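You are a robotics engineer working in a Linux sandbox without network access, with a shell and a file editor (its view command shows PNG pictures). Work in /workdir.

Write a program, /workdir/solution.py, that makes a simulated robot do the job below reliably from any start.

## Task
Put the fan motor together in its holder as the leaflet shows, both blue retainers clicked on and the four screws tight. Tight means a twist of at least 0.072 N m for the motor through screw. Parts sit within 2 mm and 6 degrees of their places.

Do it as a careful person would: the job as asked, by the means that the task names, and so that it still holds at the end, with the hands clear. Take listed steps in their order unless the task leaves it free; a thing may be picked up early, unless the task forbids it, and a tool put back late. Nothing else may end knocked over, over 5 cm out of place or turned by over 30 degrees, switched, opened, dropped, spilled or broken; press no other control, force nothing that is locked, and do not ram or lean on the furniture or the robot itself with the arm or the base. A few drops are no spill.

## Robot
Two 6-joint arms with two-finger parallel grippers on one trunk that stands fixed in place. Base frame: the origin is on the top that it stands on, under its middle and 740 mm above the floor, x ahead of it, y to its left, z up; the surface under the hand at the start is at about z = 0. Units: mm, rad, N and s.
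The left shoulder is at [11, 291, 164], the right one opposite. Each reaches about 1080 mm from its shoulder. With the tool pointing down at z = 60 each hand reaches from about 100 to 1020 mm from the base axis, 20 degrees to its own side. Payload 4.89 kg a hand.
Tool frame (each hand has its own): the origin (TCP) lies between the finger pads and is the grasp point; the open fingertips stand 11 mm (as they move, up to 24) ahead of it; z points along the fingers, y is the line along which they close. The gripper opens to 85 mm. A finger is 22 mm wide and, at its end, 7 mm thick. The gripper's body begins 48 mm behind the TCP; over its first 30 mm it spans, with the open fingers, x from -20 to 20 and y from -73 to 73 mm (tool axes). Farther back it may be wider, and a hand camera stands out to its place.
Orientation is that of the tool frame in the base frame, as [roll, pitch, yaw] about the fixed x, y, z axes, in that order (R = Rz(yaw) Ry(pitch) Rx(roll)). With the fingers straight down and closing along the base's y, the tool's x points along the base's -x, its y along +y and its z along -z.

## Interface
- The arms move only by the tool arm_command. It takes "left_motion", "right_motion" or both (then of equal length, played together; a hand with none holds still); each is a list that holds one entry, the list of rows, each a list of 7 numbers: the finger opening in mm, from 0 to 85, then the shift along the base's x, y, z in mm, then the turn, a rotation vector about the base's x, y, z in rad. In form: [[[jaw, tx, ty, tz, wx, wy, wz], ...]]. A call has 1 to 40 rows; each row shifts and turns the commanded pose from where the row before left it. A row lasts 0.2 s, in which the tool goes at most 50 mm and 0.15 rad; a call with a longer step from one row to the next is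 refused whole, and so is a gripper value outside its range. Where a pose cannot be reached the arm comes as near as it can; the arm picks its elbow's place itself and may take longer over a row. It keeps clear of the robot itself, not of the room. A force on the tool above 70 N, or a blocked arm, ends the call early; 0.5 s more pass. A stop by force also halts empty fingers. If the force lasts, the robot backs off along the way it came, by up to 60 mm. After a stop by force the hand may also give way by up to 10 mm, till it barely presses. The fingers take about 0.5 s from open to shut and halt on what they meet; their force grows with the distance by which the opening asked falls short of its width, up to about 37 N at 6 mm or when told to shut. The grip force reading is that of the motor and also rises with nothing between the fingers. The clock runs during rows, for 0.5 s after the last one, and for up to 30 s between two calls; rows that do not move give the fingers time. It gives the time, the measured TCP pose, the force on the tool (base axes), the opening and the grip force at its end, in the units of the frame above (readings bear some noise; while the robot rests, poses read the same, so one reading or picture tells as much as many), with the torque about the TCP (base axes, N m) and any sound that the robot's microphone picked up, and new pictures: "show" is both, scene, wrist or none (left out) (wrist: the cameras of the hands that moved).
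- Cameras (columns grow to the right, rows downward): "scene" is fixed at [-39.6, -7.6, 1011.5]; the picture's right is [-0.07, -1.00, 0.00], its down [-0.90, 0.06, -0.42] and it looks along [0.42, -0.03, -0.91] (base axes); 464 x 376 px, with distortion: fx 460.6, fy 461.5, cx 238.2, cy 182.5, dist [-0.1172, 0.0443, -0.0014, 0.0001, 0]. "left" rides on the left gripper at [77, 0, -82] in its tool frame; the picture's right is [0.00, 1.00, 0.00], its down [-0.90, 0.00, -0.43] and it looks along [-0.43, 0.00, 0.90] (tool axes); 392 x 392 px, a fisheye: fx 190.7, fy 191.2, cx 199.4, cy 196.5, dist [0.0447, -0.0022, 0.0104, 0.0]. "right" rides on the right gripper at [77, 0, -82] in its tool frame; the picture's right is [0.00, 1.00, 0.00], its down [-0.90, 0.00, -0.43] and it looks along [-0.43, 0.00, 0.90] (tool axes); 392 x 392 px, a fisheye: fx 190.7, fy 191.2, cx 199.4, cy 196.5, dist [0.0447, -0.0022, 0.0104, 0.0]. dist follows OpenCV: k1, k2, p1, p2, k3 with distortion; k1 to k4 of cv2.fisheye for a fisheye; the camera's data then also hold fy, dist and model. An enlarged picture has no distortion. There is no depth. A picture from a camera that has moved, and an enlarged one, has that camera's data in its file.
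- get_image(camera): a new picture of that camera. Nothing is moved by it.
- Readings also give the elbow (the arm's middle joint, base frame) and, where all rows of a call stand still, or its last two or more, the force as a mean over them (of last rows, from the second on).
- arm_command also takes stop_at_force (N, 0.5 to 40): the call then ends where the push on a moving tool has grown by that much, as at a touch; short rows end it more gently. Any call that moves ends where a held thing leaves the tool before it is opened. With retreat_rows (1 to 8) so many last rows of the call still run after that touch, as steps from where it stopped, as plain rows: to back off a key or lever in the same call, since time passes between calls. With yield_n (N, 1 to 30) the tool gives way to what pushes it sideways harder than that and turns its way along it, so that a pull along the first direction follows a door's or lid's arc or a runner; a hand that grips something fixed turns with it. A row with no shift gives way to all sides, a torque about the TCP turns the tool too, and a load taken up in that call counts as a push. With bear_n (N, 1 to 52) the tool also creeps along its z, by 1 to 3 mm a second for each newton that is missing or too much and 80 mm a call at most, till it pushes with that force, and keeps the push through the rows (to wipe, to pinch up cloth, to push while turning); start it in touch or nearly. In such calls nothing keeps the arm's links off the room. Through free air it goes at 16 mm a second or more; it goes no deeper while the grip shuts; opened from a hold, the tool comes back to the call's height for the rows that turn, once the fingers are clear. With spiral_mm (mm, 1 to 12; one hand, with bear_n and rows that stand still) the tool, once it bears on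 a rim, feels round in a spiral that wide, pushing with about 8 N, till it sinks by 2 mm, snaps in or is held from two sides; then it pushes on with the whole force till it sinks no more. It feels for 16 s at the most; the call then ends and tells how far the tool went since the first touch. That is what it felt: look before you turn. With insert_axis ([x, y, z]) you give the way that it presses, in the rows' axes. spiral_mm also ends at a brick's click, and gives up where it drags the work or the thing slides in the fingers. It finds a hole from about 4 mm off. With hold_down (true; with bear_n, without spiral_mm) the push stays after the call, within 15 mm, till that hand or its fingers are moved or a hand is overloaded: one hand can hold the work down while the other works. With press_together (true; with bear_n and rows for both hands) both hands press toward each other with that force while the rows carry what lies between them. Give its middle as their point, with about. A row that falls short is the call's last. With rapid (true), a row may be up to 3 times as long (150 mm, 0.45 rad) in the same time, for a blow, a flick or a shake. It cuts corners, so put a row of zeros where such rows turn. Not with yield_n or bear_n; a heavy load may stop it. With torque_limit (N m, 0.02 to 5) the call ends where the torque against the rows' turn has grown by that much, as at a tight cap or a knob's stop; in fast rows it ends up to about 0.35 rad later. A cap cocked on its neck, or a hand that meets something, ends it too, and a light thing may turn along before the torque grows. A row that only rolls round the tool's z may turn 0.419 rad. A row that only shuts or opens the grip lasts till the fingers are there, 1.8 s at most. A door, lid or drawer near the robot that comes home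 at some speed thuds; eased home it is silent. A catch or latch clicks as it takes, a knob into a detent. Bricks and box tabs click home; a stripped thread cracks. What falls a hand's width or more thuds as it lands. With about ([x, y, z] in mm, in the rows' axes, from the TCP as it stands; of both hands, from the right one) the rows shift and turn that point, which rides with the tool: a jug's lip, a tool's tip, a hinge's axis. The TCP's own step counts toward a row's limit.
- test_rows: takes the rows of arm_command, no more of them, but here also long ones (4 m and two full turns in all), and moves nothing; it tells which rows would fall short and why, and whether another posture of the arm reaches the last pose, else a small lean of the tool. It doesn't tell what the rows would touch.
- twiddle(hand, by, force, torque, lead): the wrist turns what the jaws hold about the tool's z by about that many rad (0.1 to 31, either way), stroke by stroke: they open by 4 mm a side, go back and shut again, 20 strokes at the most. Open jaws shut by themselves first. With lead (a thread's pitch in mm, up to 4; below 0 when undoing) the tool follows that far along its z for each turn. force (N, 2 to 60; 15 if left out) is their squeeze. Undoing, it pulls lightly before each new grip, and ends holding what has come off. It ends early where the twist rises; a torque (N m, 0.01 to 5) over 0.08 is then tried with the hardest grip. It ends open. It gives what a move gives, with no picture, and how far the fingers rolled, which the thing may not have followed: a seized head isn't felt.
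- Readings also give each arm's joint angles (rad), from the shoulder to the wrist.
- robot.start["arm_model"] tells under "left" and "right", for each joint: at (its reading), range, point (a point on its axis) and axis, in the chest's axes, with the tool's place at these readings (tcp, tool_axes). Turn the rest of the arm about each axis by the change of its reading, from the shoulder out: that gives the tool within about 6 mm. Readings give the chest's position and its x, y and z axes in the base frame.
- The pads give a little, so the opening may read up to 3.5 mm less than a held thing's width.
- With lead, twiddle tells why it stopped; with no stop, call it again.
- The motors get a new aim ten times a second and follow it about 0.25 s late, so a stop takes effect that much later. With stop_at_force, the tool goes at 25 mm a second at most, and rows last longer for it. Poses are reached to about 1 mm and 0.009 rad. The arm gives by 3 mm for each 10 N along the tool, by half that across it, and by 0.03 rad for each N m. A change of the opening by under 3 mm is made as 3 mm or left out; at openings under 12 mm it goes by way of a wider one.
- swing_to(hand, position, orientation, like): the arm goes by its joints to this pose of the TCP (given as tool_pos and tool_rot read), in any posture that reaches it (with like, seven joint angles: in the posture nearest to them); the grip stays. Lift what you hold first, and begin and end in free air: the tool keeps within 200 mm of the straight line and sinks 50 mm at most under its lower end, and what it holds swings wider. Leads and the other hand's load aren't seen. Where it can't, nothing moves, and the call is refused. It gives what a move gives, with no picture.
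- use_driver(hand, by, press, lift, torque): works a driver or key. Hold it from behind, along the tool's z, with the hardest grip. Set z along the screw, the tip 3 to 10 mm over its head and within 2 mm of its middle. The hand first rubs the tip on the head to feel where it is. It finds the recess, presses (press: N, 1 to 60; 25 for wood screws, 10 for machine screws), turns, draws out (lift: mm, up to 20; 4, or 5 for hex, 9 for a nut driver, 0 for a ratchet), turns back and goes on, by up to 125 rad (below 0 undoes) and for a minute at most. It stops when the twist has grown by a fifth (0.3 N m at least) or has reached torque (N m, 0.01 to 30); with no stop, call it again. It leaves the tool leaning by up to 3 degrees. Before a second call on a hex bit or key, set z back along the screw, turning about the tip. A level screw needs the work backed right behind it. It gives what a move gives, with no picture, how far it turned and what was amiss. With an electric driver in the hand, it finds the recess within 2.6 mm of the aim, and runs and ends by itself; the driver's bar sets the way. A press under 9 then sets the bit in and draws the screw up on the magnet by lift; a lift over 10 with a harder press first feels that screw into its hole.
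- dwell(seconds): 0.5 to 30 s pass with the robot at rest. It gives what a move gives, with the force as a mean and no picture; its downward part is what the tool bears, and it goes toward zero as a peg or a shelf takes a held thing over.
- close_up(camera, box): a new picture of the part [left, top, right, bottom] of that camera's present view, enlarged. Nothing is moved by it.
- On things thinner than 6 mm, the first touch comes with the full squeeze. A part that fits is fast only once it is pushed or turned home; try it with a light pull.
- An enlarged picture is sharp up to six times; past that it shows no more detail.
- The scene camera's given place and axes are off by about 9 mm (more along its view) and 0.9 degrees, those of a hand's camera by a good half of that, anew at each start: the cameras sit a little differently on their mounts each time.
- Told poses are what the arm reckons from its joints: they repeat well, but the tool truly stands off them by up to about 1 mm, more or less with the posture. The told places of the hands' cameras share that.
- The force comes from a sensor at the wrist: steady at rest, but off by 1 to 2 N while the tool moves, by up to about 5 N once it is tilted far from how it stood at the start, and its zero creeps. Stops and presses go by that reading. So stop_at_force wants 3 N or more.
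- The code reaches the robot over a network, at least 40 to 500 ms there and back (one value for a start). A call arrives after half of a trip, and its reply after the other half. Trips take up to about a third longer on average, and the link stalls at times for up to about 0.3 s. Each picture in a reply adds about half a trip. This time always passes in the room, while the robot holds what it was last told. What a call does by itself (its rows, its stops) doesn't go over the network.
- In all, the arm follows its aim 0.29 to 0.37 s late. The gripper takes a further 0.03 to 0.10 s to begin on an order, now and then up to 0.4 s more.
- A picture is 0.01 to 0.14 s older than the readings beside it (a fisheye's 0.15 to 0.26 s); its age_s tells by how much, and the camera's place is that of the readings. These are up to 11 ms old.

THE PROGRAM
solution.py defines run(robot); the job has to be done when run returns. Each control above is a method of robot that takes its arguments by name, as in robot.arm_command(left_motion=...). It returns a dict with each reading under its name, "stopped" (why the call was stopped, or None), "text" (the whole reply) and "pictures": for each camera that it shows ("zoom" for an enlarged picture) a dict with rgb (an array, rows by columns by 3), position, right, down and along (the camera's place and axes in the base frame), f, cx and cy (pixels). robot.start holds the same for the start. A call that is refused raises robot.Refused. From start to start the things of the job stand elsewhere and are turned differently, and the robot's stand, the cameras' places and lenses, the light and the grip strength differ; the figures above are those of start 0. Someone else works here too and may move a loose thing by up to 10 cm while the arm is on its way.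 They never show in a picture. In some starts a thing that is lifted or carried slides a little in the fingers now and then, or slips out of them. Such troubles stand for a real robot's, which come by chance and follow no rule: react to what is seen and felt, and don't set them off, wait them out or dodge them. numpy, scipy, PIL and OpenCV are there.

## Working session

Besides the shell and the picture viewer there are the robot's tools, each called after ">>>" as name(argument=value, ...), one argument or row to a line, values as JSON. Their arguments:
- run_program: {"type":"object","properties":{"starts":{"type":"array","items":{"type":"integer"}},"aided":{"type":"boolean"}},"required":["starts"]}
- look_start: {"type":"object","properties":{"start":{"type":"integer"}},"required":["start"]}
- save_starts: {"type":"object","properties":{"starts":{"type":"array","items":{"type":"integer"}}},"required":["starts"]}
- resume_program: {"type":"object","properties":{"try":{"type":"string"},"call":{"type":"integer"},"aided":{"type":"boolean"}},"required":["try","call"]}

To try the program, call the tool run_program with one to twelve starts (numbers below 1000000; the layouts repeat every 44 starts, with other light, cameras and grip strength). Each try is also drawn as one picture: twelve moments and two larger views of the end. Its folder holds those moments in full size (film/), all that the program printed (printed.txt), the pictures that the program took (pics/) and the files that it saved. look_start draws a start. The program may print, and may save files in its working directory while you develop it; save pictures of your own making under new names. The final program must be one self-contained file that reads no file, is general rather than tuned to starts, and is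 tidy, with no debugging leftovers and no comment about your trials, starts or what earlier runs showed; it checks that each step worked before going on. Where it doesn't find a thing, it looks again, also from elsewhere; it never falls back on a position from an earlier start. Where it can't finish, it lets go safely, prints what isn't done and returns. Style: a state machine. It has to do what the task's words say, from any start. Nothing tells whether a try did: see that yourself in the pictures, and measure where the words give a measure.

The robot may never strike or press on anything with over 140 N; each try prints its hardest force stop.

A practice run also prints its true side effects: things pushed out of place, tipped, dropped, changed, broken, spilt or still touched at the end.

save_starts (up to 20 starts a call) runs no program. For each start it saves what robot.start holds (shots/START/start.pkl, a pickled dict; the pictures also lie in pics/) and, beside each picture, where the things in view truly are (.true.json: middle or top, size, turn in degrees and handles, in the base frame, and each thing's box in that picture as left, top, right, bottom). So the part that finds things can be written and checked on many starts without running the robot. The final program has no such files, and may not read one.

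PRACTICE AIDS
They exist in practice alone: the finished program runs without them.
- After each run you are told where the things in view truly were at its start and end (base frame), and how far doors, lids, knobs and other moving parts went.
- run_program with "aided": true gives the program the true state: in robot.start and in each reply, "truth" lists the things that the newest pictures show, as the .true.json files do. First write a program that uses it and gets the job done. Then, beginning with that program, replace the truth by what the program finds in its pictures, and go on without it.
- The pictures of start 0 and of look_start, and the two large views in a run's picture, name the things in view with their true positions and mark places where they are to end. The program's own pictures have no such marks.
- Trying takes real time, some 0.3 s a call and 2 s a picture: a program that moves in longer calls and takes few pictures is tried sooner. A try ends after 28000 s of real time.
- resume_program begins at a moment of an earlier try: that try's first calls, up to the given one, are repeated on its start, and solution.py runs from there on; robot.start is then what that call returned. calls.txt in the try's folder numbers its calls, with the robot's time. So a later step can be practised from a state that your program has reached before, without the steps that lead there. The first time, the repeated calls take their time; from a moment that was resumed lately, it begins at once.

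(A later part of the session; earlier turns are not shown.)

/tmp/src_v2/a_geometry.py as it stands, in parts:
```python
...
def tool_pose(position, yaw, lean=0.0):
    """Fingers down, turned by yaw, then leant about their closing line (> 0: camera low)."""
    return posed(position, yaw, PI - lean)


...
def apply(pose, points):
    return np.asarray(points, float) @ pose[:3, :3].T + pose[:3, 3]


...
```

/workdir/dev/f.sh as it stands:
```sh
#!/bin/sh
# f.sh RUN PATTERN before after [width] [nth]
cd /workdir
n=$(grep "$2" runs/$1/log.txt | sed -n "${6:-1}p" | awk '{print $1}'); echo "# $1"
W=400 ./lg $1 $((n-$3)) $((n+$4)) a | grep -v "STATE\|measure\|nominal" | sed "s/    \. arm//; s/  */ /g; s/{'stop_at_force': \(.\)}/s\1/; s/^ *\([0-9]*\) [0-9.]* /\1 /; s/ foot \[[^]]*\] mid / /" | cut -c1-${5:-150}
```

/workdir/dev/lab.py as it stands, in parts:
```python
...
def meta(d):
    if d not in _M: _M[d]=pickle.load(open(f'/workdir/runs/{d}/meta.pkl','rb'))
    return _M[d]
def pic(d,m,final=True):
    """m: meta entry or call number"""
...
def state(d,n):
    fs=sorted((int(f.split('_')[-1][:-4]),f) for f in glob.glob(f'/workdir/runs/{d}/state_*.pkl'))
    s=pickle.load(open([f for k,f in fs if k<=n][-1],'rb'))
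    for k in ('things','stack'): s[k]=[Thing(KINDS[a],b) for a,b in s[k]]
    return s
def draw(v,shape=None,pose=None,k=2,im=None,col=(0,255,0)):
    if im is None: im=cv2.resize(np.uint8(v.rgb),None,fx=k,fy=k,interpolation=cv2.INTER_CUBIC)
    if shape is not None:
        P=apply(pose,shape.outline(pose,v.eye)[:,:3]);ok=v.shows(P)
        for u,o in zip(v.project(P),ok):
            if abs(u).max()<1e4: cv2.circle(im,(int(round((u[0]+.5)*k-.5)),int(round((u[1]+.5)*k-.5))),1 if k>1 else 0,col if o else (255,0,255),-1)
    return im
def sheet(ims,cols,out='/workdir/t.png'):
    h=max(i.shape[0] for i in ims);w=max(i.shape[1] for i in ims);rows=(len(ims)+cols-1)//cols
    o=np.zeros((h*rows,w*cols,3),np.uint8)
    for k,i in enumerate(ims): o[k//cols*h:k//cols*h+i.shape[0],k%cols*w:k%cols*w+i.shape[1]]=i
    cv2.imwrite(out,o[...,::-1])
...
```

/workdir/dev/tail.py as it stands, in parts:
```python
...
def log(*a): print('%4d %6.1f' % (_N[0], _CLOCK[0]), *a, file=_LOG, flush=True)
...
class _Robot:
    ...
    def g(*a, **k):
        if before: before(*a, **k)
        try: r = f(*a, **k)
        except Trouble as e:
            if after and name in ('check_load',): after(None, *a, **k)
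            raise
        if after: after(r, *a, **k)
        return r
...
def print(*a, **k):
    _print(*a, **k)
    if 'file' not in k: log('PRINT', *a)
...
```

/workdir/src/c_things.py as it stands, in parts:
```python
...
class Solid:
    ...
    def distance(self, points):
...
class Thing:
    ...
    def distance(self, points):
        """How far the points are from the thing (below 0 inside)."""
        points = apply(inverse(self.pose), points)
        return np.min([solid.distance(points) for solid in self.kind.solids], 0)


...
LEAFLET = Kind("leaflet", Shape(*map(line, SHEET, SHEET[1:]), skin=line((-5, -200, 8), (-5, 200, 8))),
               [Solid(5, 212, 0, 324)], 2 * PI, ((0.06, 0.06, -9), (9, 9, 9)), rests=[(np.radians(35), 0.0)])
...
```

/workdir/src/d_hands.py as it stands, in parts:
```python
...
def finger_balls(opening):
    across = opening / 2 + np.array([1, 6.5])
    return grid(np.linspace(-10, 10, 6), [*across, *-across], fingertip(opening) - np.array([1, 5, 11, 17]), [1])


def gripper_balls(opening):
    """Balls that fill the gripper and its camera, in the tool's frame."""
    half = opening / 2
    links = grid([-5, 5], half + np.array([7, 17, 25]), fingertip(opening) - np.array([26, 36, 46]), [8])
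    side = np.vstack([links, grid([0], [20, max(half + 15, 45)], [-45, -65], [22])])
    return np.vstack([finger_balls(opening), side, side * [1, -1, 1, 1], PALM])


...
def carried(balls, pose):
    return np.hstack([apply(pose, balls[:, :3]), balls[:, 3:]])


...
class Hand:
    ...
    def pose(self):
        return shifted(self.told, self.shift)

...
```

View /workdir/t.png

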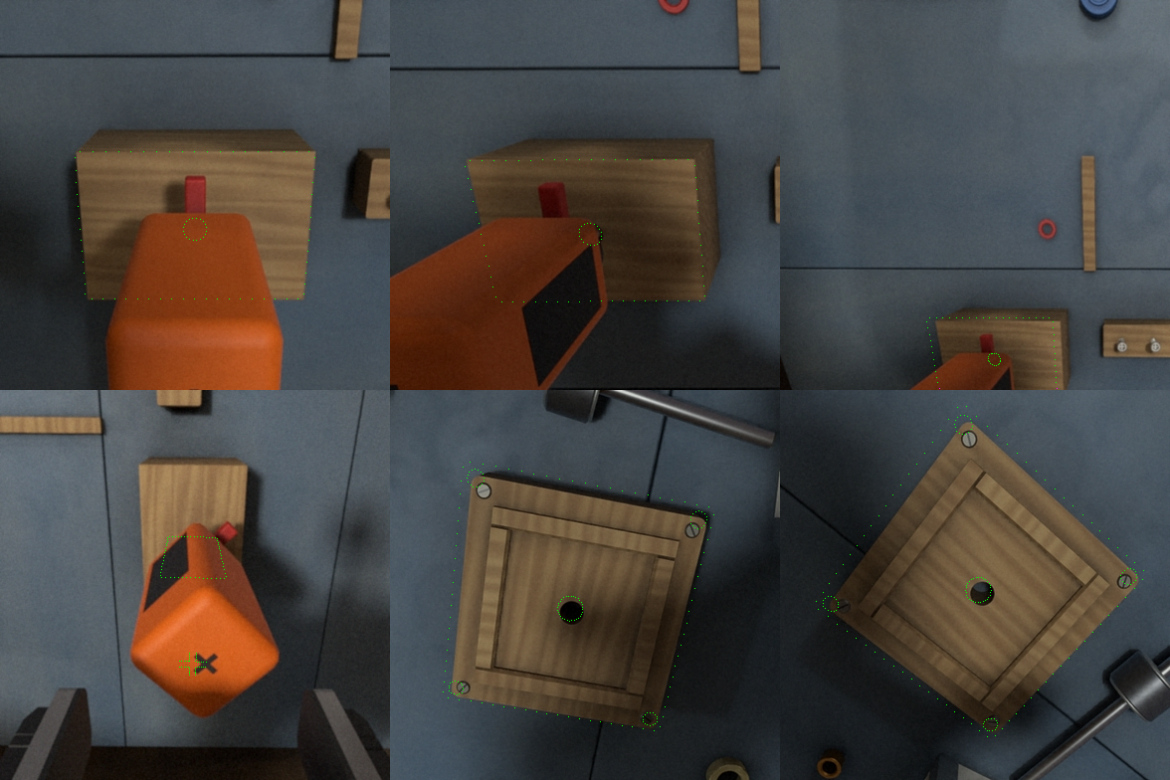

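```bash
cd /workdir && dev/f.sh 027_start57 "met something at the rotor" 5 0 150; W=260 ./lg 027_start9 0 900 | grep "load .*rotor\|load .*screw\|PRINT.*rotor\|PRINT.*screw" | sed "s/  */ /g; s/ foot \[[^]]*\] mid / /; s/^ *\([0-9]*\) [0-9.]* /\1 /; s/ yaw [-0-9.]*//g; s/ z \[[^]]*\]//" | cut -c1-150 | head -16;  W=260 ./lg 027_start52 380 560 | grep "load \|examined stator" | sed "s/  */ /g; s/ foot \[[^]]*\] mid / /; s/^ *\([0-9]*\) [0-9.]* /\1 /; s/ z \[[^]]*\]//" | cut -c1-170 | tail -3; W=260 ./lg 027_start52 0 440 | grep "sighted rear\|calibrated" | sed "s/  */ /g" | cut -c1-200 | tail -3;  W=200 ./lg 027_start52 425 470 a | grep TOUCH | sed "s/  */ /g; s/{[^}]*}//" | cut -c1-100 | head -5
```

```text
# 027_start57
320 l 10 [406.6 -15.3 86.7] [ 32. -30.] F [-1.1 0.6 -0.5] w 24.0 g 0.1 
320 grasp left [407.31 -15.34 33.19] [ 32.24 -30.02] held [92.93 0. 72.6 ] 
321 l 8 s5 [406.8 -15.3 51.5] [ 32. -30.] F [-1.2 0.8 0.1] w 24.0 g 0.1 
322 l 13 s4 [406.8 -15.4 48.6] [ 32. -30.] F [-2.2 0.7 0.7] w 24.0 g 0.0 TOUCH 
323 l 11 s4 [407.1 -15.3 47.2] [ 32. -30.] F [-1.6 0.4 0.6] w 24.0 g 0.0 TOUCH 
324 l 10 s4 [407.3 -15.2 46.2] [ 32. -30.] F [-2.6 0.8 1.1] w 24.0 g 0.0 TOUCH 
324 PRINT pick: the fingers met something at the rotor
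522 load left in tool [87.26 -0.31 76.23] rotor [317.54 283.64 63.19] tilt 90.3 sc 0.25 | TRUE [321.0, 284.0, 47.0] tilt 61 d=[-3.46 -0.36 16.19]
522 PRINT pick: the rotor is not where the fingers took it
526 load left in tool [86.32 -0.36 76.03] rotor [319.15 -25.19 185.22] tilt 0.2 sc 0.28 | TRUE [333.0, -39.0, 191.0] tilt 37 d=[-13.85 13.81 -5.78]
526 PRINT place: the rotor is not where the fingers took it
529 PRINT put_aside: the rotor slipped out of the left hand
582 load left in tool [97.93 0.35 69.88] rotor [196.44 -19.19 74.2 ] tilt 89.3 sc 0.81 | TRUE [197.0, -19.0, 74.0] tilt 90 d=[-0.56 -0.19 0.2 ]
585 load left in tool [97.76 -0.18 70.21] rotor [320.68 -26.65 184.47] tilt 0.3 sc 0.81 | TRUE [321.0, -27.0, 186.0] tilt 1 d=[-0.32 0.35 -1.53]
731 load right in tool [ 0.47 -0.12 68.79] screw [ 410.59 -249.93 62.71] tilt 0.5 sc 0.55 | TRUE [410.0, -250.0, 63.0] tilt 0 d=[ 0.59 0.07 -0.29]
734 load right in tool [ 0.5 0.04 68.78] screw [345.98 0.51 206.02] tilt 0.4 sc 0.48 | TRUE [346.0, 1.0, 206.0] tilt 1 d=[-0.02 -0.49 0.02]
757 load right in tool [-0.08 0.58 67.7 ] screw [ 411.05 -279.6 63.3 ] tilt 0.1 sc 0.43 | TRUE [410.0, -280.0, 96.0] tilt 0 d=[ 1.05 0.4 -32.7 ]
760 load right in tool [-0.12 0.57 67.7 ] screw [295.95 -49.03 204.9 ] tilt 0.3 sc 0.29 | TRUE [295.0, -50.0, 237.0] tilt 0 d=[ 0.95 0.97 -32.1 ]
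760 PRINT place: the screw is not where the fingers took it
764 load right in tool [-0.3 0.76 67.69] screw [296.09 -47.55 205.01] tilt 0.3 sc 0.28 | TRUE [296.0, -49.0, 237.0] tilt 0 d=[ 0.09 1.45 -31.99]
764 PRINT place: the screw is not where the fingers took it
781 load right in tool [ 0.19 0.17 67.9 ] screw [ 409.76 -279.25 64.1 ] tilt 0.3 sc 0.59 | TRUE [409.0, -280.0, 64.0] tilt 1 d=[0.76 0.75 0.1 ]
784 load right in tool [ 0.34 -0.59 67.91] screw [297.26 -48.67 205.09] tilt 0.6 sc 0.54 | TRUE [297.0, -48.0, 205.0] tilt 1 d=[ 0.26 -0.67 0.09]
428 load right in tool [-0.67 -0.53 35.47] stator [ 254.07 -139.62 71.63] yaw 74.3 tilt 0.3 sc 0.78 | TRUE [253.0, -140.0, 72.0] yaw -16.0 tilt 0 d=[ 1.07 0.38 -0.37]
431 load right in tool [ 2.09 -0.4 35.48] stator [320.96 -28.05 100.03] yaw 90.2 tilt 0.5 sc 0.31 | TRUE [321.0, -26.0, 95.0] yaw 0.0 tilt 1 d=[-0.04 -2.05 5.03]
553 load right in tool [ 1.98 -0.71 35.49] stator [321.28 -24.75 100.41] yaw 90.4 tilt 0.1 sc 0.31 | TRUE [320.0, -23.0, 95.0] yaw 0.0 tilt 0 d=[ 1.28 -1.75 5.41]
 234 500.4 calibrated left [-0.32 0.28 14.77] [9.48 1.15 1.26] bias [1.04 0.24 0. ] holder [320.6 -25.1] 0.20748988001079366
 245 530.1 calibrated right [-0.47 1.3 3.08] [-6.11 8.25 0.23] bias [-0.31 0.01 0. ] holder [320.74 -25.39] 0.14334480123430493
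 276 593.1 sighted rear end shield foot [320.84 -25.39 30.15] mid [320.81 -25.33 47.15] yaw 0.0 tilt 0.2 sc 0.70 miss [0.07 0.06 0.15] | TRUE [320.0, -25.0, 47.0] yaw 0.0 tilt 0 z [30.0, 64.0] d=[ 0.8
 439 925.0 . arm r 12  [320.1 -23.2 94. ] [90. 0.] F [-0.2 -0.1 -5.2] w 61.9 g 38.5 TOUCH 
 440 926.7 . arm r 9  [320. -23. 94.1] [90. 0.] F [-0.6 0.1 -5.4] w 61.9 g 38.1 TOUCH 
 447 937.6 . arm r 11  [321.8 -23.5 92.9] [90. 0.] F [-0.8 0. -5.1] w 61.9 g 38.5 TOUCH 
 448 939.2 . arm r 8  [321.7 -23.7 92.6] [90. 0.] F [-0.7 0.1 -4.9] w 61.9 g 38.6 TOUCH 
 451 944.1 . arm r 10  [321. -22.7 93.7] [90. 0.] F [-0.2 -1. -3.6] w 61.9 g 38.8 TOUCH 
```

```bash
cd /workdir && W=300 ./lg 027_start50 740 1040 | grep "retainer" | grep "seek\|found\|PRINT\|measure\|locate" | sed "s/  */ /g; s/ foot \[[^]]*\] mid / /; s/| TRUE \(\[[^]]*\]\).*/T\1/; s/^ *\([0-9]*\) [0-9.]* /\1 /" | cut -c1-130 | head -14; W=300 ./lg 027_start50 740 1040 | grep "grasp" | sed "s/  */ /g" | cut -c1-100 | head -4; python3 - <<'EOF'
import glob,re,numpy as np,collections
R=collections.defaultdict(list)
for f in sorted(glob.glob('/workdir/runs/02[3-7]*/log.txt')):
    s=open(f).read(); h=re.findall(r'calibrated right .* holder \[(.*?)\]',s)
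    if not h: continue
    h=np.array(h[-1].split(),float)
    for k,p,sc in re.findall(r'found (driver stand|screw block|rotor stand|batten) foot \[(.*?)\].* sc ([\d.]+)',s):
        R[k].append((*(np.array(p.split(),float)[:2]-h).round(),float(sc)))
for k,v in R.items(): v=np.array(v); print(k,len(v),np.median(v,0),v.min(0),v.max(0),np.sort(v[:,2])[:8])
EOF
```

```text
746 measure retainer 0.06 tint [ 0.02 0.02 -0.03]
749 locate retainer []
749 PRINT pick: the retainer is no longer where it was seen
781 locate retainer ['0.73 t179 a-14 [ 299. -224. 2.]', '0.71 t179 a-16 [ 299. -224. 2.]', '0.50 t0 a0 [ 299. -224. 6.]']
781 seek retainer [ 298.31 -224.22 5.5 ] -> retainer [ 299.39 -223.97 2.28] yaw 77.9 tilt 179.0 sc 0.73 T[298.0, -224.0, 5.0]
781 found retainer [ 299.39 -223.97 2.28] yaw 77.9 tilt 179.0 sc 0.73
790 measure retainer 0.68 tint [-0.18 -0.24 -0.48]
808 measure retainer 0.17 tint [-0. -0.07 -0.07]
811 locate retainer ['0.13 t0 a0 [ 291. -208. 6.]']
811 PRINT pick: the retainer is no longer where it was seen
843 locate retainer ['0.72 t179 a-126 [ 297. -207. 3.]', '0.71 t179 a-115 [ 297. -207. 3.]', '0.49 t0 a0 [ 297. -207. 6.]']
843 seek retainer [ 296.24 -207.38 5.5 ] -> retainer [ 297.16 -207.04 2.57] yaw 77.9 tilt 178.9 sc 0.72 
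843 found retainer [ 297.16 -207.04 2.57] yaw 77.9 tilt 178.9 sc 0.72
852 measure retainer 0.73 tint [-0.09 -0.16 0.06]
 745 1598.1 grasp left [ 292.2 -212.2 27.55] [-45. -45.] held [ 7.21 0. 24.96] INDIRECT
 789 1651.4 grasp right [ 286.5 -216.79 21.46] [150.96 -61.01] held [-4.87 0. 19.45] INDIRECT
 792 1654.9 grasp right [ 286.31 -217.7 21.38] [152.12 -61.32] held [-4.9 0. 19.36] INDIRECT
 807 1702.1 grasp left [ 292.2 -212.2 27.55] [-45. -45.] held [ 7.21 0. 24.96] INDIRECT
driver stand 31 [ 100.  -360.     0.5] [ 100.   -361.      0.45] [ 227.   -119.      0.72] [0.45 0.45 0.47 0.47 0.48 0.48 0.48 0.48]
screw block 31 [  90.   -210.      0.96] [  89.   -211.      0.89] [  91.   -208.      0.97] [0.89 0.89 0.9  0.9  0.9  0.95 0.95 0.96]
rotor stand 31 [ 85.   245.     0.97] [ 84.   244.     0.73] [ 86.   247.     0.98] [0.73 0.73 0.75 0.96 0.96 0.97 0.97 0.97]
batten 31 [ -15.   -285.      0.92] [ -16.   -286.      0.87] [ -14.   -283.      0.95] [0.87 0.88 0.88 0.88 0.89 0.89 0.89 0.89]
```

```bash
cd /workdir && W=400 ./lg 027_start50 0 1040 | grep "retainer" | grep "examined\|load \|PRINT" | sed "s/  */ /g; s/ foot \[[^]]*\] mid / /; s/^ *\([0-9]*\) [0-9.]* /\1 /; s/ yaw [-0-9.]*//g; s/ z \[[^]]*\]//; s/ d=.*//; s/in tool \[[^]]*\]//; s/retainer//" | cut -c1-110 | awk '!s[$2 $NF $(NF-3)]++' | head -24; dev/f.sh 027_start9 "pick: the rotor is not" 7 0 130; dev/f.sh 027_start9 "place: the screw is not" 9 -3 110
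cat > /tmp/v.py <<'EOF'
exec(open('/workdir/dev/lab.py').read())
ims=[]
def add(d,n,k=None,pose=None):
    ns=[m['n'] for m in meta(d) if m['n']<=n]
    p=pic(d,ns[-1]); im=draw(p,k,pose,k=1); ims.append(cv2.resize(im,(390,390)))
add('027_start57',320);add('027_start9',757);add('027_start9',522)
sheet(ims,3)
EOF
OMP_NUM_THREADS=1 python3 /tmp/v.py
```

```text
165 examined  [ 276.41 -242.89 5.5 ] tilt 0.0 sc 0.69 | TRUE [276.0, -243.0, 5.0] tilt 0
172 load right   [ 275.78 -243.04 61.7 ] tilt 0.3 sc 0.78 | TRUE [275.0, -243.0, 62.0] tilt 0
175 load right   [270.18 -74.18 84.42] tilt 0.1 sc 0.76 | TRUE [270.0, -74.0, 84.0] tilt 0
703 examined  [ 169.64 -457.04 5.5 ] tilt 0.0 sc 0.70 | TRUE [169.0, -457.0, 5.0] tilt 0
710 load right   [ 169.13 -456.88 64.18] tilt 0.1 sc 0.58 | TRUE [169.0, -457.0, 64.0] tilt 0
722 examined  [ 261.19 -202.75 4.51] tilt 179.0 sc 1.00 | TRUE [261.0, -203.0, 5.0] tilt 180
735 load right   [ 260.25 -202.09 63. ] tilt 178.8 sc 0.45 | TRUE [260.0, -203.0, 64.0] tilt 180
749 PRINT pick: the  is no longer where it was seen
790 examined  [ 299.35 -224.6 2.3 ] tilt 178.7 sc 0.73 | TRUE [298.0, -224.0, 5.0] tilt 180
797 load right   [ 299.36 -225.22 62.45] tilt 178.8 sc 0.55 | TRUE [298.0, -225.0, 65.0] tilt 180
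855 examined  [ 296.11 -206.72 6. ] tilt 178.5 sc 0.72 
862 load right   [ 296.05 -207.28 63.76] tilt 179.5 sc 0.46 | TRUE [296.0, -207.0, 64.0] tilt 180
920 examined  [ 258.12 -242.49 3.4 ] tilt 175.4 sc 0.76 | TRUE [258.0, -243.0, 5.0] tilt 180
930 load right   [ 257.98 -243.34 61.96] tilt 175.5 sc 0.53 | TRUE [258.0, -243.0, 64.0] tilt 180
991 examined  [ 315.17 -184.72 3.66] tilt 178.4 sc 0.75 | TRUE [315.0, -185.0, 5.0] tilt 180
998 load left   [ 314.85 -184.34 61.73] tilt 178.6 sc 0.56 | TRUE [314.0, -184.0, 63.0] tilt 180
1011 examined  [ 396.41 -118.55 14.45] tilt 89.3 sc 1.00 | TRUE [396.0, -118.0, 15.0] tilt 90
1021 load left   [ 396.49 -118.17 73.37] tilt 89.9 sc 0.70 | TRUE [396.0, -118.0, 73.0] tilt 90
1033 examined  [400.6 -99.84 5.5 ] tilt 0.0 sc 1.00 | TRUE [400.0, -100.0, 5.0] tilt 0
1040 load right   [ 400.69 -100.11 62.65] tilt 0.4 sc 0.77 | TRUE [400.0, -100.0, 63.0] tilt 0
# 027_start9
515 locate rotor ['0.64 t90 a8 [317. 284. 18.]', '0.55 t90 a8 [317. 284. 13.]', '0.49 t91 a8 [317. 284. 14.]']
515 examined rotor [317.43 283.76 17.76] yaw -136.5 tilt 90.1 sc 0.63 | TRUE [318.0, 284.0, 17.0] yaw 98.0 tilt 90 z [0.0, 35.0] d
517 l 10 [352.4 288.5 85.9] [ 8. -30.] F [0.7 1. 0.6] w 24.5 g 0.1 
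517 grasp left [353.31 288.53 39.21] [ 7.57 -30.09] held [88.12 0. 75.71] 
518 l 6 s5 [353.4 288.3 57.9] [ 8. -30.] F [0.6 0.2 1.3] w 24.5 g 0.1 
519 l 13 s4 [353.2 288.2 39.8] [ 8. -30.] F [0.4 0.7 0.5] w 24.5 g 0.0 
520 l 2 [353.2 288.1 39.8] [ 8. -30.] F [0.4 0.6 0.6] w 7.9 g 43.7 
521 l 6 [352.8 288.4 85.4] [ 8. -30.] F [ 1.3 0.7 -1.4] w 7.9 g 42.4 
522 load left in tool [87.26 -0.31 76.23] rotor [317.54 283.64 63.19] yaw -162.8 tilt 90.3 sc 0.25 | TRUE [321.0, 284.0, 47.0] yaw
522 PRINT pick: the rotor is not where the fingers took it
# 027_start9
752 r 8 [ 411.1 -279.5 105. ] [-30. -0.] F [ 0.7 -0.2 -1.3] w 17.6 g 0.1 
752 grasp right [ 410.63 -279.86 72.49] [-30.16 0. ] held [ 0. 0. 68.49] 
753 r 4 s5 [ 410.8 -280. 87.1] [-30. -0.] F [ 1.1 -0.1 -0.2] w 17.6 g 0.1 
754 r 10 s4 [ 411. -279.8 71.7] [-30. -0.] F [ 1.1 0.2 -0.3] w 17.6 g 0.0 
755 r 2 [ 410.8 -279.8 71.7] [-30. 0.] F [ 0.9 0.3 -0.8] w 8.8 g 42.6 
756 r 5 [ 410.8 -279.9 105. ] [-30. 0.] F [ 1.3 0.1 -1.1] w 8.8 g 40.6 
757 load right in tool [-0.08 0.58 67.7 ] screw [ 411.05 -279.6 63.3 ] yaw -30.1 tilt 0.1 sc 0.43 | TRUE [410.
```

View /workdir/t.png

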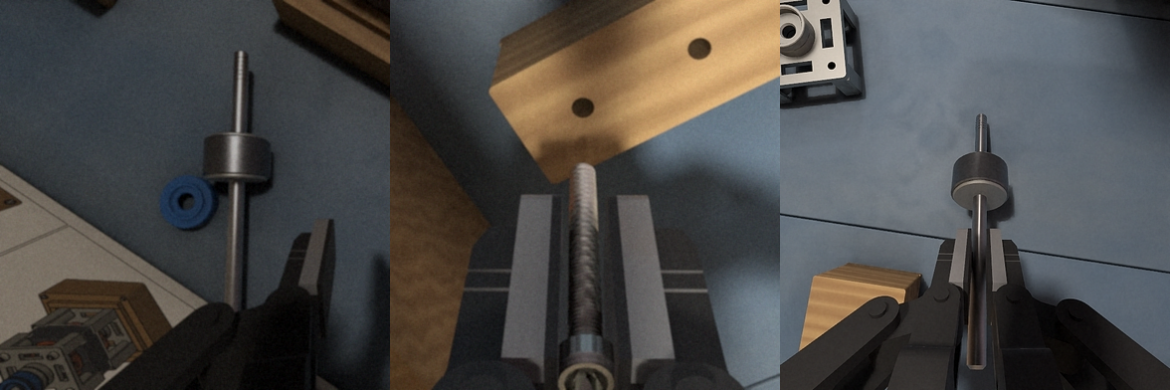

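```bash
cd /workdir && W=400 ./lg 027_start50 704 717 a | grep -v "STATE\|measure\|nominal\|locate\|examined" | sed "s/    \. arm//; s/  */ /g; s/{'stop_at_force': \(.\)}/s\1/; s/^ *\([0-9]*\) [0-9.]* /\1 /; s/ foot \[[^]]*\] mid / /" | cut -c1-110; W=400 ./lg 027_start50 735 742 a | grep " \. " | sed "s/    \. arm//; s/  */ /g; s/{'stop_at_force': \(.\)}/s\1/; s/^ *\([0-9]*\) [0-9.]* /\1 /" | cut -c1-110; grep -h "leaflet" runs/027_start57/log.txt | cut -c1-160; grep -h "s5\|': 5}" runs/02[57]*/log.txt | grep TOUCH | wc -l
cat > /tmp/v.py <<'EOF'
exec(open('/workdir/dev/lab.py').read())
s=state('027_start57',320)
tool=tool_pose([406.8,-15.4,48.6],np.radians(32),np.radians(-30))
b=carried(gripper_balls(24),tool)
for t in s['things']+s['stack']:
    d=t.distance(b[:,:3])-b[:,3]
    if d.min()<25: print(t.kind.name,d.min(),gripper_balls(24)[d.argmin()],t.pose[:3,3])
EOF
OMP_NUM_THREADS=1 python3 /tmp/v.py
```

```text
705 r 8 [ 181.2 -463.6 84.3] [-30. -45.] F [ 1. 0.5 -0.3] w 38.3 g 0.0 
705 grasp right [ 181.11 -463.66 24.65] [-30. -45.] held [-8.06 0. 26.8 ] INDIRECT
706 r 10 s5 [ 181.2 -463.5 36.8] [-30. -45.] F [ 1. 0.6 -0.1] w 38.3 g 0.1 
707 r 19 s4 [ 181.3 -463.7 23.8] [-30. -45.] F [1. 0.2 0.2] w 38.3 g 0.1 TOUCH 
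708 r 2 [ 181.7 -463.9 24.6] [-30. -45.] F [1.5 0.1 3.5] w 29.0 g 45.1 
709 r 7 [ 181.1 -463.9 83.3] [-30. -45.] F [ 1.3 0.6 -0.8] w 29.0 g 44.4 
710 load right in tool [-7.59 0.09 27.22] retainer [ 169.13 -456.88 64.18] yaw -30.0 tilt 0.1 sc 0.58 | TRUE [
712 r 30 [ 269.3 -190.1 78.8] [ 45. -45.] F [-1.8 2.3 2.6] w 29.0 g 44.7 
713 r 10 s5 [ 269.7 -189.9 64.7] [ 45. -45.] F [-2.6 2. 2.6] w 29.0 g 44.5 TOUCH 
714 r 13 s5 [ 269.9 -190.1 63.6] [ 45. -45.] F [-1.9 0.9 2.8] w 29.0 g 44.6 TOUCH 
715 r 2 [ 269.9 -190.2 63.8] [ 45. -45.] F [-2. 0.3 3.7] w 39.3 g 0.1 
716 r 3 [ 269.4 -190. 93. ] [ 45. -45.] F [-2.2 2.4 2.3] w 39.3 g 0.1 
737 r 26 [ 265.2 -185.6 81.6] [-45. 45.] F [-1.1 1.7 0.1] w 30.0 g 42.6 
738 r 11 s5 [ 265.3 -185.7 67.9] [-45. 45.] F [-1.5 1. 0.4] w 30.0 g 43.4 TOUCH 
739 r 14 s5 [ 265.4 -185.4 67.5] [-45. 45.] F [-1.2 -0.4 0.8] w 30.0 g 43.0 TOUCH 
740 r 2 [ 265.3 -185.8 67.8] [-45. 45.] F [-0.7 0.6 1. ] w 38.9 g 0.0 
741 r 5 [ 264.9 -186. 114.5] [-45. 45.] F [-0.9 2.1 -0.4] w 38.9 g 0.2 
  55  105.6 leaflet ['leaflet foot [438.76 -26.7    0.  ] mid [531.68 -26.53 132.7 ] yaw 0.1 tilt 35.0 sc 0.82']
457
leaflet 14.267245700156309 [  0. -45. -45.  22.] [438.76 -26.7    0.  ]
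rotor 9.327194802280925 [-10.   -13.    23.13   1.  ] [308.06 -78.15  18.56]
retainer 19.090694265215877 [ -2.   -18.5   23.13   1.  ] [396.88 -60.08   0.  ]
```

```bash
cd /workdir && cat > /tmp/v.py <<'EOF'
exec(open('/workdir/dev/lab.py').read())
s=state('027_start57',320)
L=[t for t in s['things'] if t.kind is LEAFLET][0]
def one(p,yaw,lean):
    tool=tool_pose(p,np.radians(yaw),np.radians(lean))
    n=L.pose[:3,0]; d=(apply(L.pose,[-5,0,0])-tool[:3,3])@n
    nt=n@tool[:3,:3]; g=gripper_balls(24)
    print('normal in tool',nt,'plane at',d,'model reach',(g[:,:3]@nt+g[:,3]).max(), 'tip reach', (finger_balls(24)[:,:3]@nt).max()+1)
one([406.8,-15.4,49.5],32,-30)
EOF
OMP_NUM_THREADS=1 python3 /tmp/v.py; dev/f.sh 027_start57 "met something at the rotor" 5 0 150 2; W=300 ./lg 027_start57 339 360 | grep grasp | tail -1; ls runs/027_start57/film | head -20
```

```text
normal in tool [-0.89 -0.43  0.15] plane at 49.55497509048081 model reach 34.771510597608646 tip reach 21.344176736900977
# 027_start57
336 r 10 [407.4 -14.2 85.9] [ 32. -30.] F [1.1 0.5 0.8] w 24.3 g 0.1 
336 grasp right [407.2 -15.28 33.99] [ 32.19 -30.02] held [92.93 0. 72.6 ] 
337 r 7 s5 [407.2 -15.9 52.9] [ 32. -30.] F [ 0.5 -0.5 1.4] w 24.3 g 0.2 
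338 r 13 s4 [407.3 -15.4 45.7] [ 32. -30.] F [0.3 0.6 1.7] w 24.3 g 0.1 TOUCH 
339 r 8 s4 [406.7 -16.1 42.8] [ 32. -29.] F [-0.1 0.5 1.3] w 24.3 g 0.1 TOUCH 
340 r 6 s4 [407. -15.7 42.4] [ 32. -30.] F [0.4 0. 1.2] w 24.3 g 0.0 TOUCH 
340 PRINT pick: the fingers met something at the rotor
 350  755.2 grasp right [404.99 -16.88  37.22] [32.16 -0.04] held [114.     0.    19.68] INDIRECT
00_0s.png
01_57s.png
02_100s.png
03_181s.png
04_301s.png
05_472s.png
06_650s.png
07_906s.png
08_1124s.png
09_1390s.png
10_1652s.png
11_1962s.png
```

```bash
cd /workdir && ls && wc -l src/* && cat src/a_geometry.py src/b_vision.py
```

```text
__pycache__
build.sh
dev
lg
pics
runs
shots
solution.py
src
start0
t.png
t2.png
tile.py
  167 src/a_geometry.py
  183 src/b_vision.py
  266 src/c_things.py
  273 src/d_hands.py
  497 src/e_bench.py
  252 src/f_job.py
 1638 total
import heapq
import itertools
from dataclasses import dataclass, replace
from enum import Enum

import cv2
import numpy as np
from numpy.lib.stride_tricks import sliding_window_view
from scipy.spatial.distance import cdist
from scipy.spatial.transform import Rotation

PI = np.pi
UP = np.array([0.0, 0.0, 1.0])


class Trouble(Exception):
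    """A step did not go as planned; the state machine decides what follows."""


# ---------------------------------------------------------------- geometry
# A pose is a 4 x 4 matrix; lengths are in mm, angles in rad.

def norm(v):
    return float(np.linalg.norm(v))


def unit(v):
    return v / (np.linalg.norm(v, axis=-1, keepdims=True) + 1e-12)


def wrap(angle, period=2 * PI):
    return (angle + period / 2) % period - period / 2


def at(xy, z):
    return np.array([xy[0], xy[1], z], float)


def turn(vector):
    return cv2.Rodrigues(np.array(vector, float))[0]


def posed(position, yaw=0.0, tilt=0.0):
    """The pose at position whose z is tilted towards the azimuth yaw."""
    pose = np.eye(4)
    pose[:3, :3], pose[:3, 3] = turn([0, 0, yaw]) @ turn([0, tilt, 0]), position
    return pose


def tool_pose(position, yaw, lean=0.0):
    """Fingers down, turned by yaw, then leant about their closing line (> 0: camera low)."""
    return posed(position, yaw, PI - lean)


def yaw_and_lean(tool):
    yaw = np.arctan2(-tool[0, 1], tool[1, 1])
    return yaw, np.arctan2(tool[0, 2] * np.cos(yaw) + tool[1, 2] * np.sin(yaw), -tool[2, 2])


def shifted(pose, shift):
    pose = pose.copy()
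    pose[:3, 3] += shift
    return pose


def apply(pose, points):
    return np.asarray(points, float) @ pose[:3, :3].T + pose[:3, 3]


def inverse(pose):
    return np.linalg.inv(pose)


def nudged(pose, change, frame):
    """The pose shifted by change[:3] and turned by change[3:6], along and about frame's axes."""
    move = posed(change[:3])
    move[:3, :3] = turn(change[3:6])
    return frame @ move @ inverse(frame) @ pose


def yaw_of(pose):
    return np.arctan2(pose[1, 0], pose[0, 0])


def tilt_of(pose):
    return np.arccos(np.clip(pose[2, 2], -1, 1))


def grid(*ranges):
    return np.array(list(itertools.product(*ranges)), float)


# An outline is an array of edge points, one row each: x, y, z and the edge's direction.

def circle(radius, z, centre=(0.0, 0.0), n=None):
    n = n or 4 * int(2.5 + radius / 2)
    a = 2 * PI * (np.arange(n) + 0.5) / n
    return np.stack([centre[0] + radius * np.cos(a), centre[1] + radius * np.sin(a),
                     np.full(n, z), -np.sin(a), np.cos(a), np.zeros(n)], 1)


def line(a, b, n=None):
    a, b = np.array(a, float), np.array(b, float)
    n = n or int(2 + norm(b - a) / 6)
    t = (np.arange(n)[:, None] + 0.5) / n
    return np.hstack([a + (b - a) * t, np.tile(unit(b - a), (n, 1))])


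def rectangle(half_x, half_y, z, centre=(0.0, 0.0)):
    corners = [(centre[0] + i * half_x, centre[1] + k * half_y, z)
               for i, k in ((1, 1), (-1, 1), (-1, -1), (1, -1), (1, 1))]
    return np.vstack([line(a, b) for a, b in zip(corners, corners[1:])])


def placed(outline, pose):
    return np.hstack([apply(pose, outline[:, :3]), outline[:, 3:] @ pose[:3, :3].T])


def fourfold(*pieces):
    return np.vstack([placed(np.vstack(pieces), posed(0.0, k * PI / 2)) for k in range(4)])


class Shape:
    """What a camera sees of a thing: fixed edges, and those of a solid of revolution about z,
    whose profile is a list of (radius, height) corners."""

    def __init__(self, *edges, profile=(), hidden=(), skin=None):
        self.profile = np.array(profile, float).reshape(-1, 2)
        rims = [circle(*corner) for corner in profile if corner[0] > 0 and corner not in hidden]
        self.edges = np.vstack([*edges, *rims])
        self.middle = self.edges[:, :3].mean(0)
        self.section = np.zeros((2300, 330), np.uint8)
        if profile:
            cv2.fillPoly(self.section, [np.int32(self.profile * 10 + 10.5)], 1)
            self.section = cv2.erode(self.section, np.ones((3, 3)))
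        sides = zip(self.profile, np.roll(self.profile, 1, 0))
        self.skin = skin if skin is not None else np.vstack(
            [circle(*(a + b) / 2) for a, b in sides if norm(a - b) > 1 and a[0] + b[0] > 0])

    def showing(self, points, eye):
        steps = np.geomspace(0.4, 70, 24)[:, None]
        sight = points[:, None, :3] + unit(eye - points[:, None, :3]) * steps
        row = np.clip(sight[..., 2] * 10 + 10.5, 0, 2299).astype(int)
        column = np.clip(np.hypot(sight[..., 0], sight[..., 1]) * 10 + 10.5, 0, 329).astype(int)
        return points[~self.section[row, column].any(1)]

    def outline(self, pose, eye):
        """The edges that show from eye with the thing at pose, in the thing's own frame."""
        eye = apply(inverse(pose), eye)
        pieces, distance = [self.edges], norm(eye[:2])
        for (r, low), (r2, high) in zip(self.profile, self.profile[1:]):
            if r == r2 and high > low + 2 and distance > r + 5:
                for a in np.arctan2(eye[1], eye[0]) + np.arccos(r / distance) * np.array([1, -1]):
                    ends = [(r * np.cos(a), r * np.sin(a), z) for z in (low, high)]
                    pieces.append(line(*ends, n=int(2 + (high - low) / 3)))
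        return self.showing(np.vstack(pieces), eye)


def ring(inner, outer, height, inner_bevel, outer_bevel):
    i, o = inner_bevel, outer_bevel
    return Shape(profile=[(inner, i), (inner + i, 0), (outer - o, 0), (outer, o), (outer, height - o),
                          (outer - o, height), (inner + i, height), (inner, height - i)])


def block(half_x, half_y, height, *details):
    skin = rectangle(0.7 * half_x, 0.7 * half_y, height)
    return Shape(rectangle(half_x, half_y, height), *details, skin=skin)


# ---------------------------------------------------------------- pictures

def fingertip(opening):
    """How far the fingertips stand ahead of the TCP."""
    return np.sqrt(57.5 ** 2 - (opening / 2 - 5.5) ** 2) - 33.0


def camera_pose(data):
    u, _, vt = np.linalg.svd(np.array([data["right"], data["down"], data["along"]], float).T)
    pose = posed(data["position"])
    pose[:3, :3] = u @ vt
    return pose


class Picture:
    """An enlarged picture of a hand's camera, with the hand's pose and opening at the time."""

    def __init__(self, data, hand):
        self.rgb = np.asarray(data["rgb"], np.float32)
        self.smooth = cv2.GaussianBlur(self.rgb, (0, 0), 0.7)
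        self.f, self.centre = data["f"], np.array([data["cx"], data["cy"]])
        self.told, self.hand = camera_pose(data), hand
        self.told_tool, self.opening = hand.told, hand.opening
        self.correct()

    def correct(self):
        """Takes over the hand's present calibration."""
        self.tool = shifted(self.told_tool, self.hand.shift)
        self.camera = shifted(self.told, self.hand.shift - self.hand.bias) @ self.hand.mount
        self.eye = self.camera[:3, 3]

    def project(self, points):
        v = (np.asarray(points, float) - self.eye) @ self.camera[:3, :3]
        return self.centre + self.f * v[..., :2] / np.maximum(v[..., 2:], 1.0)

    def pixel_size(self, point):
        return norm(point - self.eye) / self.f

    def inside(self, pixels):
        return ((pixels > 1) & (pixels < np.array(self.rgb.shape[1::-1]) - 2)).all(-1)

    def shows(self, points):
        """Which points are in the picture and not behind the hand's own fingers."""
        tool = inverse(self.tool)
        p, eye = apply(tool, points)[:, None], apply(tool, self.eye)
        share = (p[..., :1] - np.array([[-11], [0], [11]])) / (p[..., :1] - eye[0] + 1e-6)
        sight = p + (eye - p) * np.clip(share, 0, 1)
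        back = fingertip(self.opening) - sight[..., 2]
        aside = np.abs(sight[..., 1]) - self.opening / 2
        finger = (back > -1) & (aside > -0.3) & (aside < np.where(back > 17, 33, 9))
        behind = ((finger | (back > 68)) & (np.abs(sight[..., 0]) < 11.1)).any(1)
        return self.inside(self.project(points)) & ~behind

    def outline(self, shape, pose):
        outline = shape.outline(pose, self.eye)
        return outline[self.shows(apply(pose, outline[:, :3]))]

    def sample(self, pixels):
        q = np.asarray(pixels, np.float32)
        return cv2.remap(self.smooth, q[..., 0], q[..., 1], cv2.INTER_LINEAR,
                         borderMode=cv2.BORDER_REPLICATE)

    def edges(self, outline, reach):
        """For each outline point the edge found across it: its pixel, normal and weight."""
        uv = self.project(outline[:, :3])
        along = unit(self.project(outline[:, :3] + 0.1 * outline[:, 3:]) - uv)
        normal = along[:, ::-1] * [-1, 1]
        steps = np.arange(-reach - 1, reach + 1.01, 0.5)
        across = uv[:, None] + normal[:, None] * steps[None, :, None]
        profile = sum(self.sample(across + along[:, None] * side) for side in (-1.5, 0, 1.5)) / 3
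        slope = np.linalg.norm(profile[:, 2:] - profile[:, :-2], axis=2)
        peak = (slope[:, 1:-1] >= slope[:, 2:]) & (slope[:, 1:-1] > slope[:, :-2])
        score = slope[:, 1:-1] * peak * np.exp(-0.5 * (steps[2:-2] / (0.7 * reach)) ** 2)
        i, k = np.arange(len(uv)), score.argmax(1) + 1
        a, b, c = slope[i, k - 1], slope[i, k], slope[i, k + 1]
        shift = steps[k + 1] + 0.5 * np.clip(0.5 * (a - c) / np.minimum(a - 2 * b + c, -1e-6), -1, 1)
        contrast = b / (profile[i, k + 1].mean(1) + 20)
        weight = (score.max(1) > 0) * (contrast > 0.04) * np.minimum(contrast / 0.15, 1)
        return uv + normal * shift[:, None], normal, weight

    def edge_field(self, pixels, spacing):
        """The edges at a grid of pixels that lie spacing apart: complex numbers whose angle is
        twice that of the edge's normal, and whose length is near 1 on a clear edge."""
        blurred = cv2.GaussianBlur(self.rgb, (0, 0), max(0.4 * spacing, 0.5))
        image = cv2.remap(blurred, *np.float32(pixels).transpose(2, 0, 1), cv2.INTER_LINEAR)
        first, second = (cv2.Sobel(np.log(image + 25), cv2.CV_32F, *order, scale=1 / 8)
                         for order in ((0, 1), (1, 0)))
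        gradient = first + 1j * second
        valid = cv2.erode(np.uint8(self.inside(pixels)), np.ones((3, 3)))
        return valid * (gradient ** 2).sum(2) / ((np.abs(gradient) ** 2).sum(2) + 0.003)

    def tint(self, shape, pose):
        """The thing's colour against the table round it: redness, yellowness and brightness."""
        skin = apply(pose, shape.showing(shape.skin, apply(inverse(pose), self.eye))[:, :3])
        radius = np.linalg.norm(shape.edges[:, :2], axis=1).max()
        table = np.vstack([circle(radius + gap, 0, pose[:2, 3])[:, :3] for gap in (6, 14, 30)])
        colours = [np.log(self.sample(self.project(p[self.shows(p)])[None])[0] + 12)
                   if self.shows(p).any() else np.zeros((1, 3)) for p in (skin, table)]
        own, ground = (c @ np.array([[1, -1, 0], [0, 1, -1], [0, 1, 0]]).T for c in colours)
        ground = ground[ground[:, :2].sum(1) <= np.median(ground[:, :2].sum(1))]
        return np.median(own, 0) - np.median(ground, 0)


def adjust(pictures, shape, pose_of, spread, reaches, near=0.8):
    """Finds the parameters (0 give or take spread) that lay the shape on the pictures' edges.

    Returns them, and the share of the outline that then lies near an edge (pixels)."""
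    spread = np.array(spread, float)
    free, x, share = np.flatnonzero(spread), np.zeros(len(spread)), 0.0
    for reach in reaches:
        pose = pose_of(x)
        outlines = [(picture, picture.outline(shape, pose)) for picture in pictures]
        seen = [(picture, outline[:, :3], *picture.edges(placed(outline, pose), reach))
                for picture, outline in outlines if len(outline) > 8]
        if not seen:
            return x, 0.0

        def misses(x):
            pose = pose_of(x)
            return np.concatenate([((picture.project(apply(pose, points)) - pixel) * normal).sum(1)
                                   for picture, points, pixel, normal, _ in seen])

        found, miss = np.concatenate([s[4] for s in seen]), misses(x)
        slopes = 100 * np.stack([misses(x + trial / 100) - miss for trial in np.diag(spread)[free]], 1)
        step = np.zeros(len(free))
        for _ in range(6):
            weight = 0.3 * found / (1 + ((miss + slopes @ step) / max(0.4, reach / 5)) ** 2)
            step = -np.linalg.solve((slopes.T * weight) @ slopes + np.eye(len(free)),
                                    (slopes.T * weight) @ miss + x[free] / spread[free])
        x[free] += step * spread[free]
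        share = float(np.mean(np.sqrt(found) * (np.abs(misses(x)) < near)))
    return x, share


def fit(pictures, shape, pose, spread, reach=1.5, frame=None):
    """The shape's pose, from a guess that is within reach (mm), and the share of its edges found.

    spread: how far the guess may be off along and about the axes of frame."""
    frame = posed(apply(pose, shape.middle)) if frame is None else frame
    size = pictures[0].pixel_size(apply(pose, shape.middle))
    reaches = [*np.geomspace(max(reach / size, 2), 2, 5), max(1.5, 0.25 / size)]
    x, share = adjust(pictures, shape, lambda x: nudged(pose, x, frame), spread, reaches,
                      max(0.8, 0.2 / size))
    return nudged(pose, x, frame), share


def search(picture, shape, poses, half, scale, count=1):
    """Slides each of the poses level by up to half; gives the best (score, pose) of count places."""
    n, eye, centre = int(half / scale), picture.eye, apply(poses[0], shape.middle)
    traces = []
    for pose in poses:
        whole = placed(shape.outline(pose, eye), pose)
        outline = whole[whole[:, 2] < 0.3 * centre[2] + 0.7 * eye[2]]
        p, q = (eye + (v - eye) * (centre[2] - eye[2]) / (v[:, 2:] - eye[2])
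                for v in (outline[:, :3], outline[:, :3] + 0.1 * outline[:, 3:]))
        weights = np.complex64(-(unit((q - p)[:, :2]) @ [1, -1j]) ** 2 / len(whole))
        traces.append((np.rint((p - centre)[:, :2] / scale).astype(int), weights))
    margin = max(np.abs(cells).max(initial=0) for cells, _ in traces)
    steps = np.arange(-margin - n, margin + n + 1) * scale
    level = centre + np.stack(np.meshgrid(steps, steps, [0.0], indexing="ij"), -1)[:, :, 0]
    field = picture.edge_field(picture.project(level), scale / picture.pixel_size(centre))
    windows = sliding_window_view(np.complex64(field), (2 * n + 1, 2 * n + 1))
    scores = np.array([np.tensordot(weights, windows[tuple((cells + margin).T)], 1).real
                       for cells, weights in traces])
    best = scores.max(0)
    peaks = np.argwhere(best == cv2.dilate(best, np.ones((9, 9))))
    return [(float(best[i, k]), shifted(poses[scores[:, i, k].argmax()], at([i - n, k - n], 0) * scale))
            for i, k in peaks[np.argsort(-best[tuple(peaks.T)])[:count]]]


def rate(picture, shape, pose, moves, scale):
    """How well the outline lies on the picture's edges after each of many small moves of the pose."""
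    spacing = max(scale / picture.pixel_size(apply(pose, shape.middle)), 1)
    columns, rows = (np.arange(0, size, spacing) for size in picture.rgb.shape[1::-1])
    field = picture.edge_field(np.stack(np.meshgrid(columns, rows), -1), spacing)
    outline = placed(picture.outline(shape, pose), pose)
    p, q = (picture.project(v @ moves[:, :3, :3].transpose(0, 2, 1) + moves[:, None, :3, 3])
            for v in (outline[:, :3], outline[:, :3] + 0.1 * outline[:, 3:]))
    cells = np.clip(np.rint(p / spacing), 0, [len(columns) - 1, len(rows) - 1]).astype(int)
    match = -(unit(q - p) @ [-1j, 1]) ** 2 * field[cells[..., 1], cells[..., 0]]
    return match.real.sum(1) / max(len(outline), 20)
```

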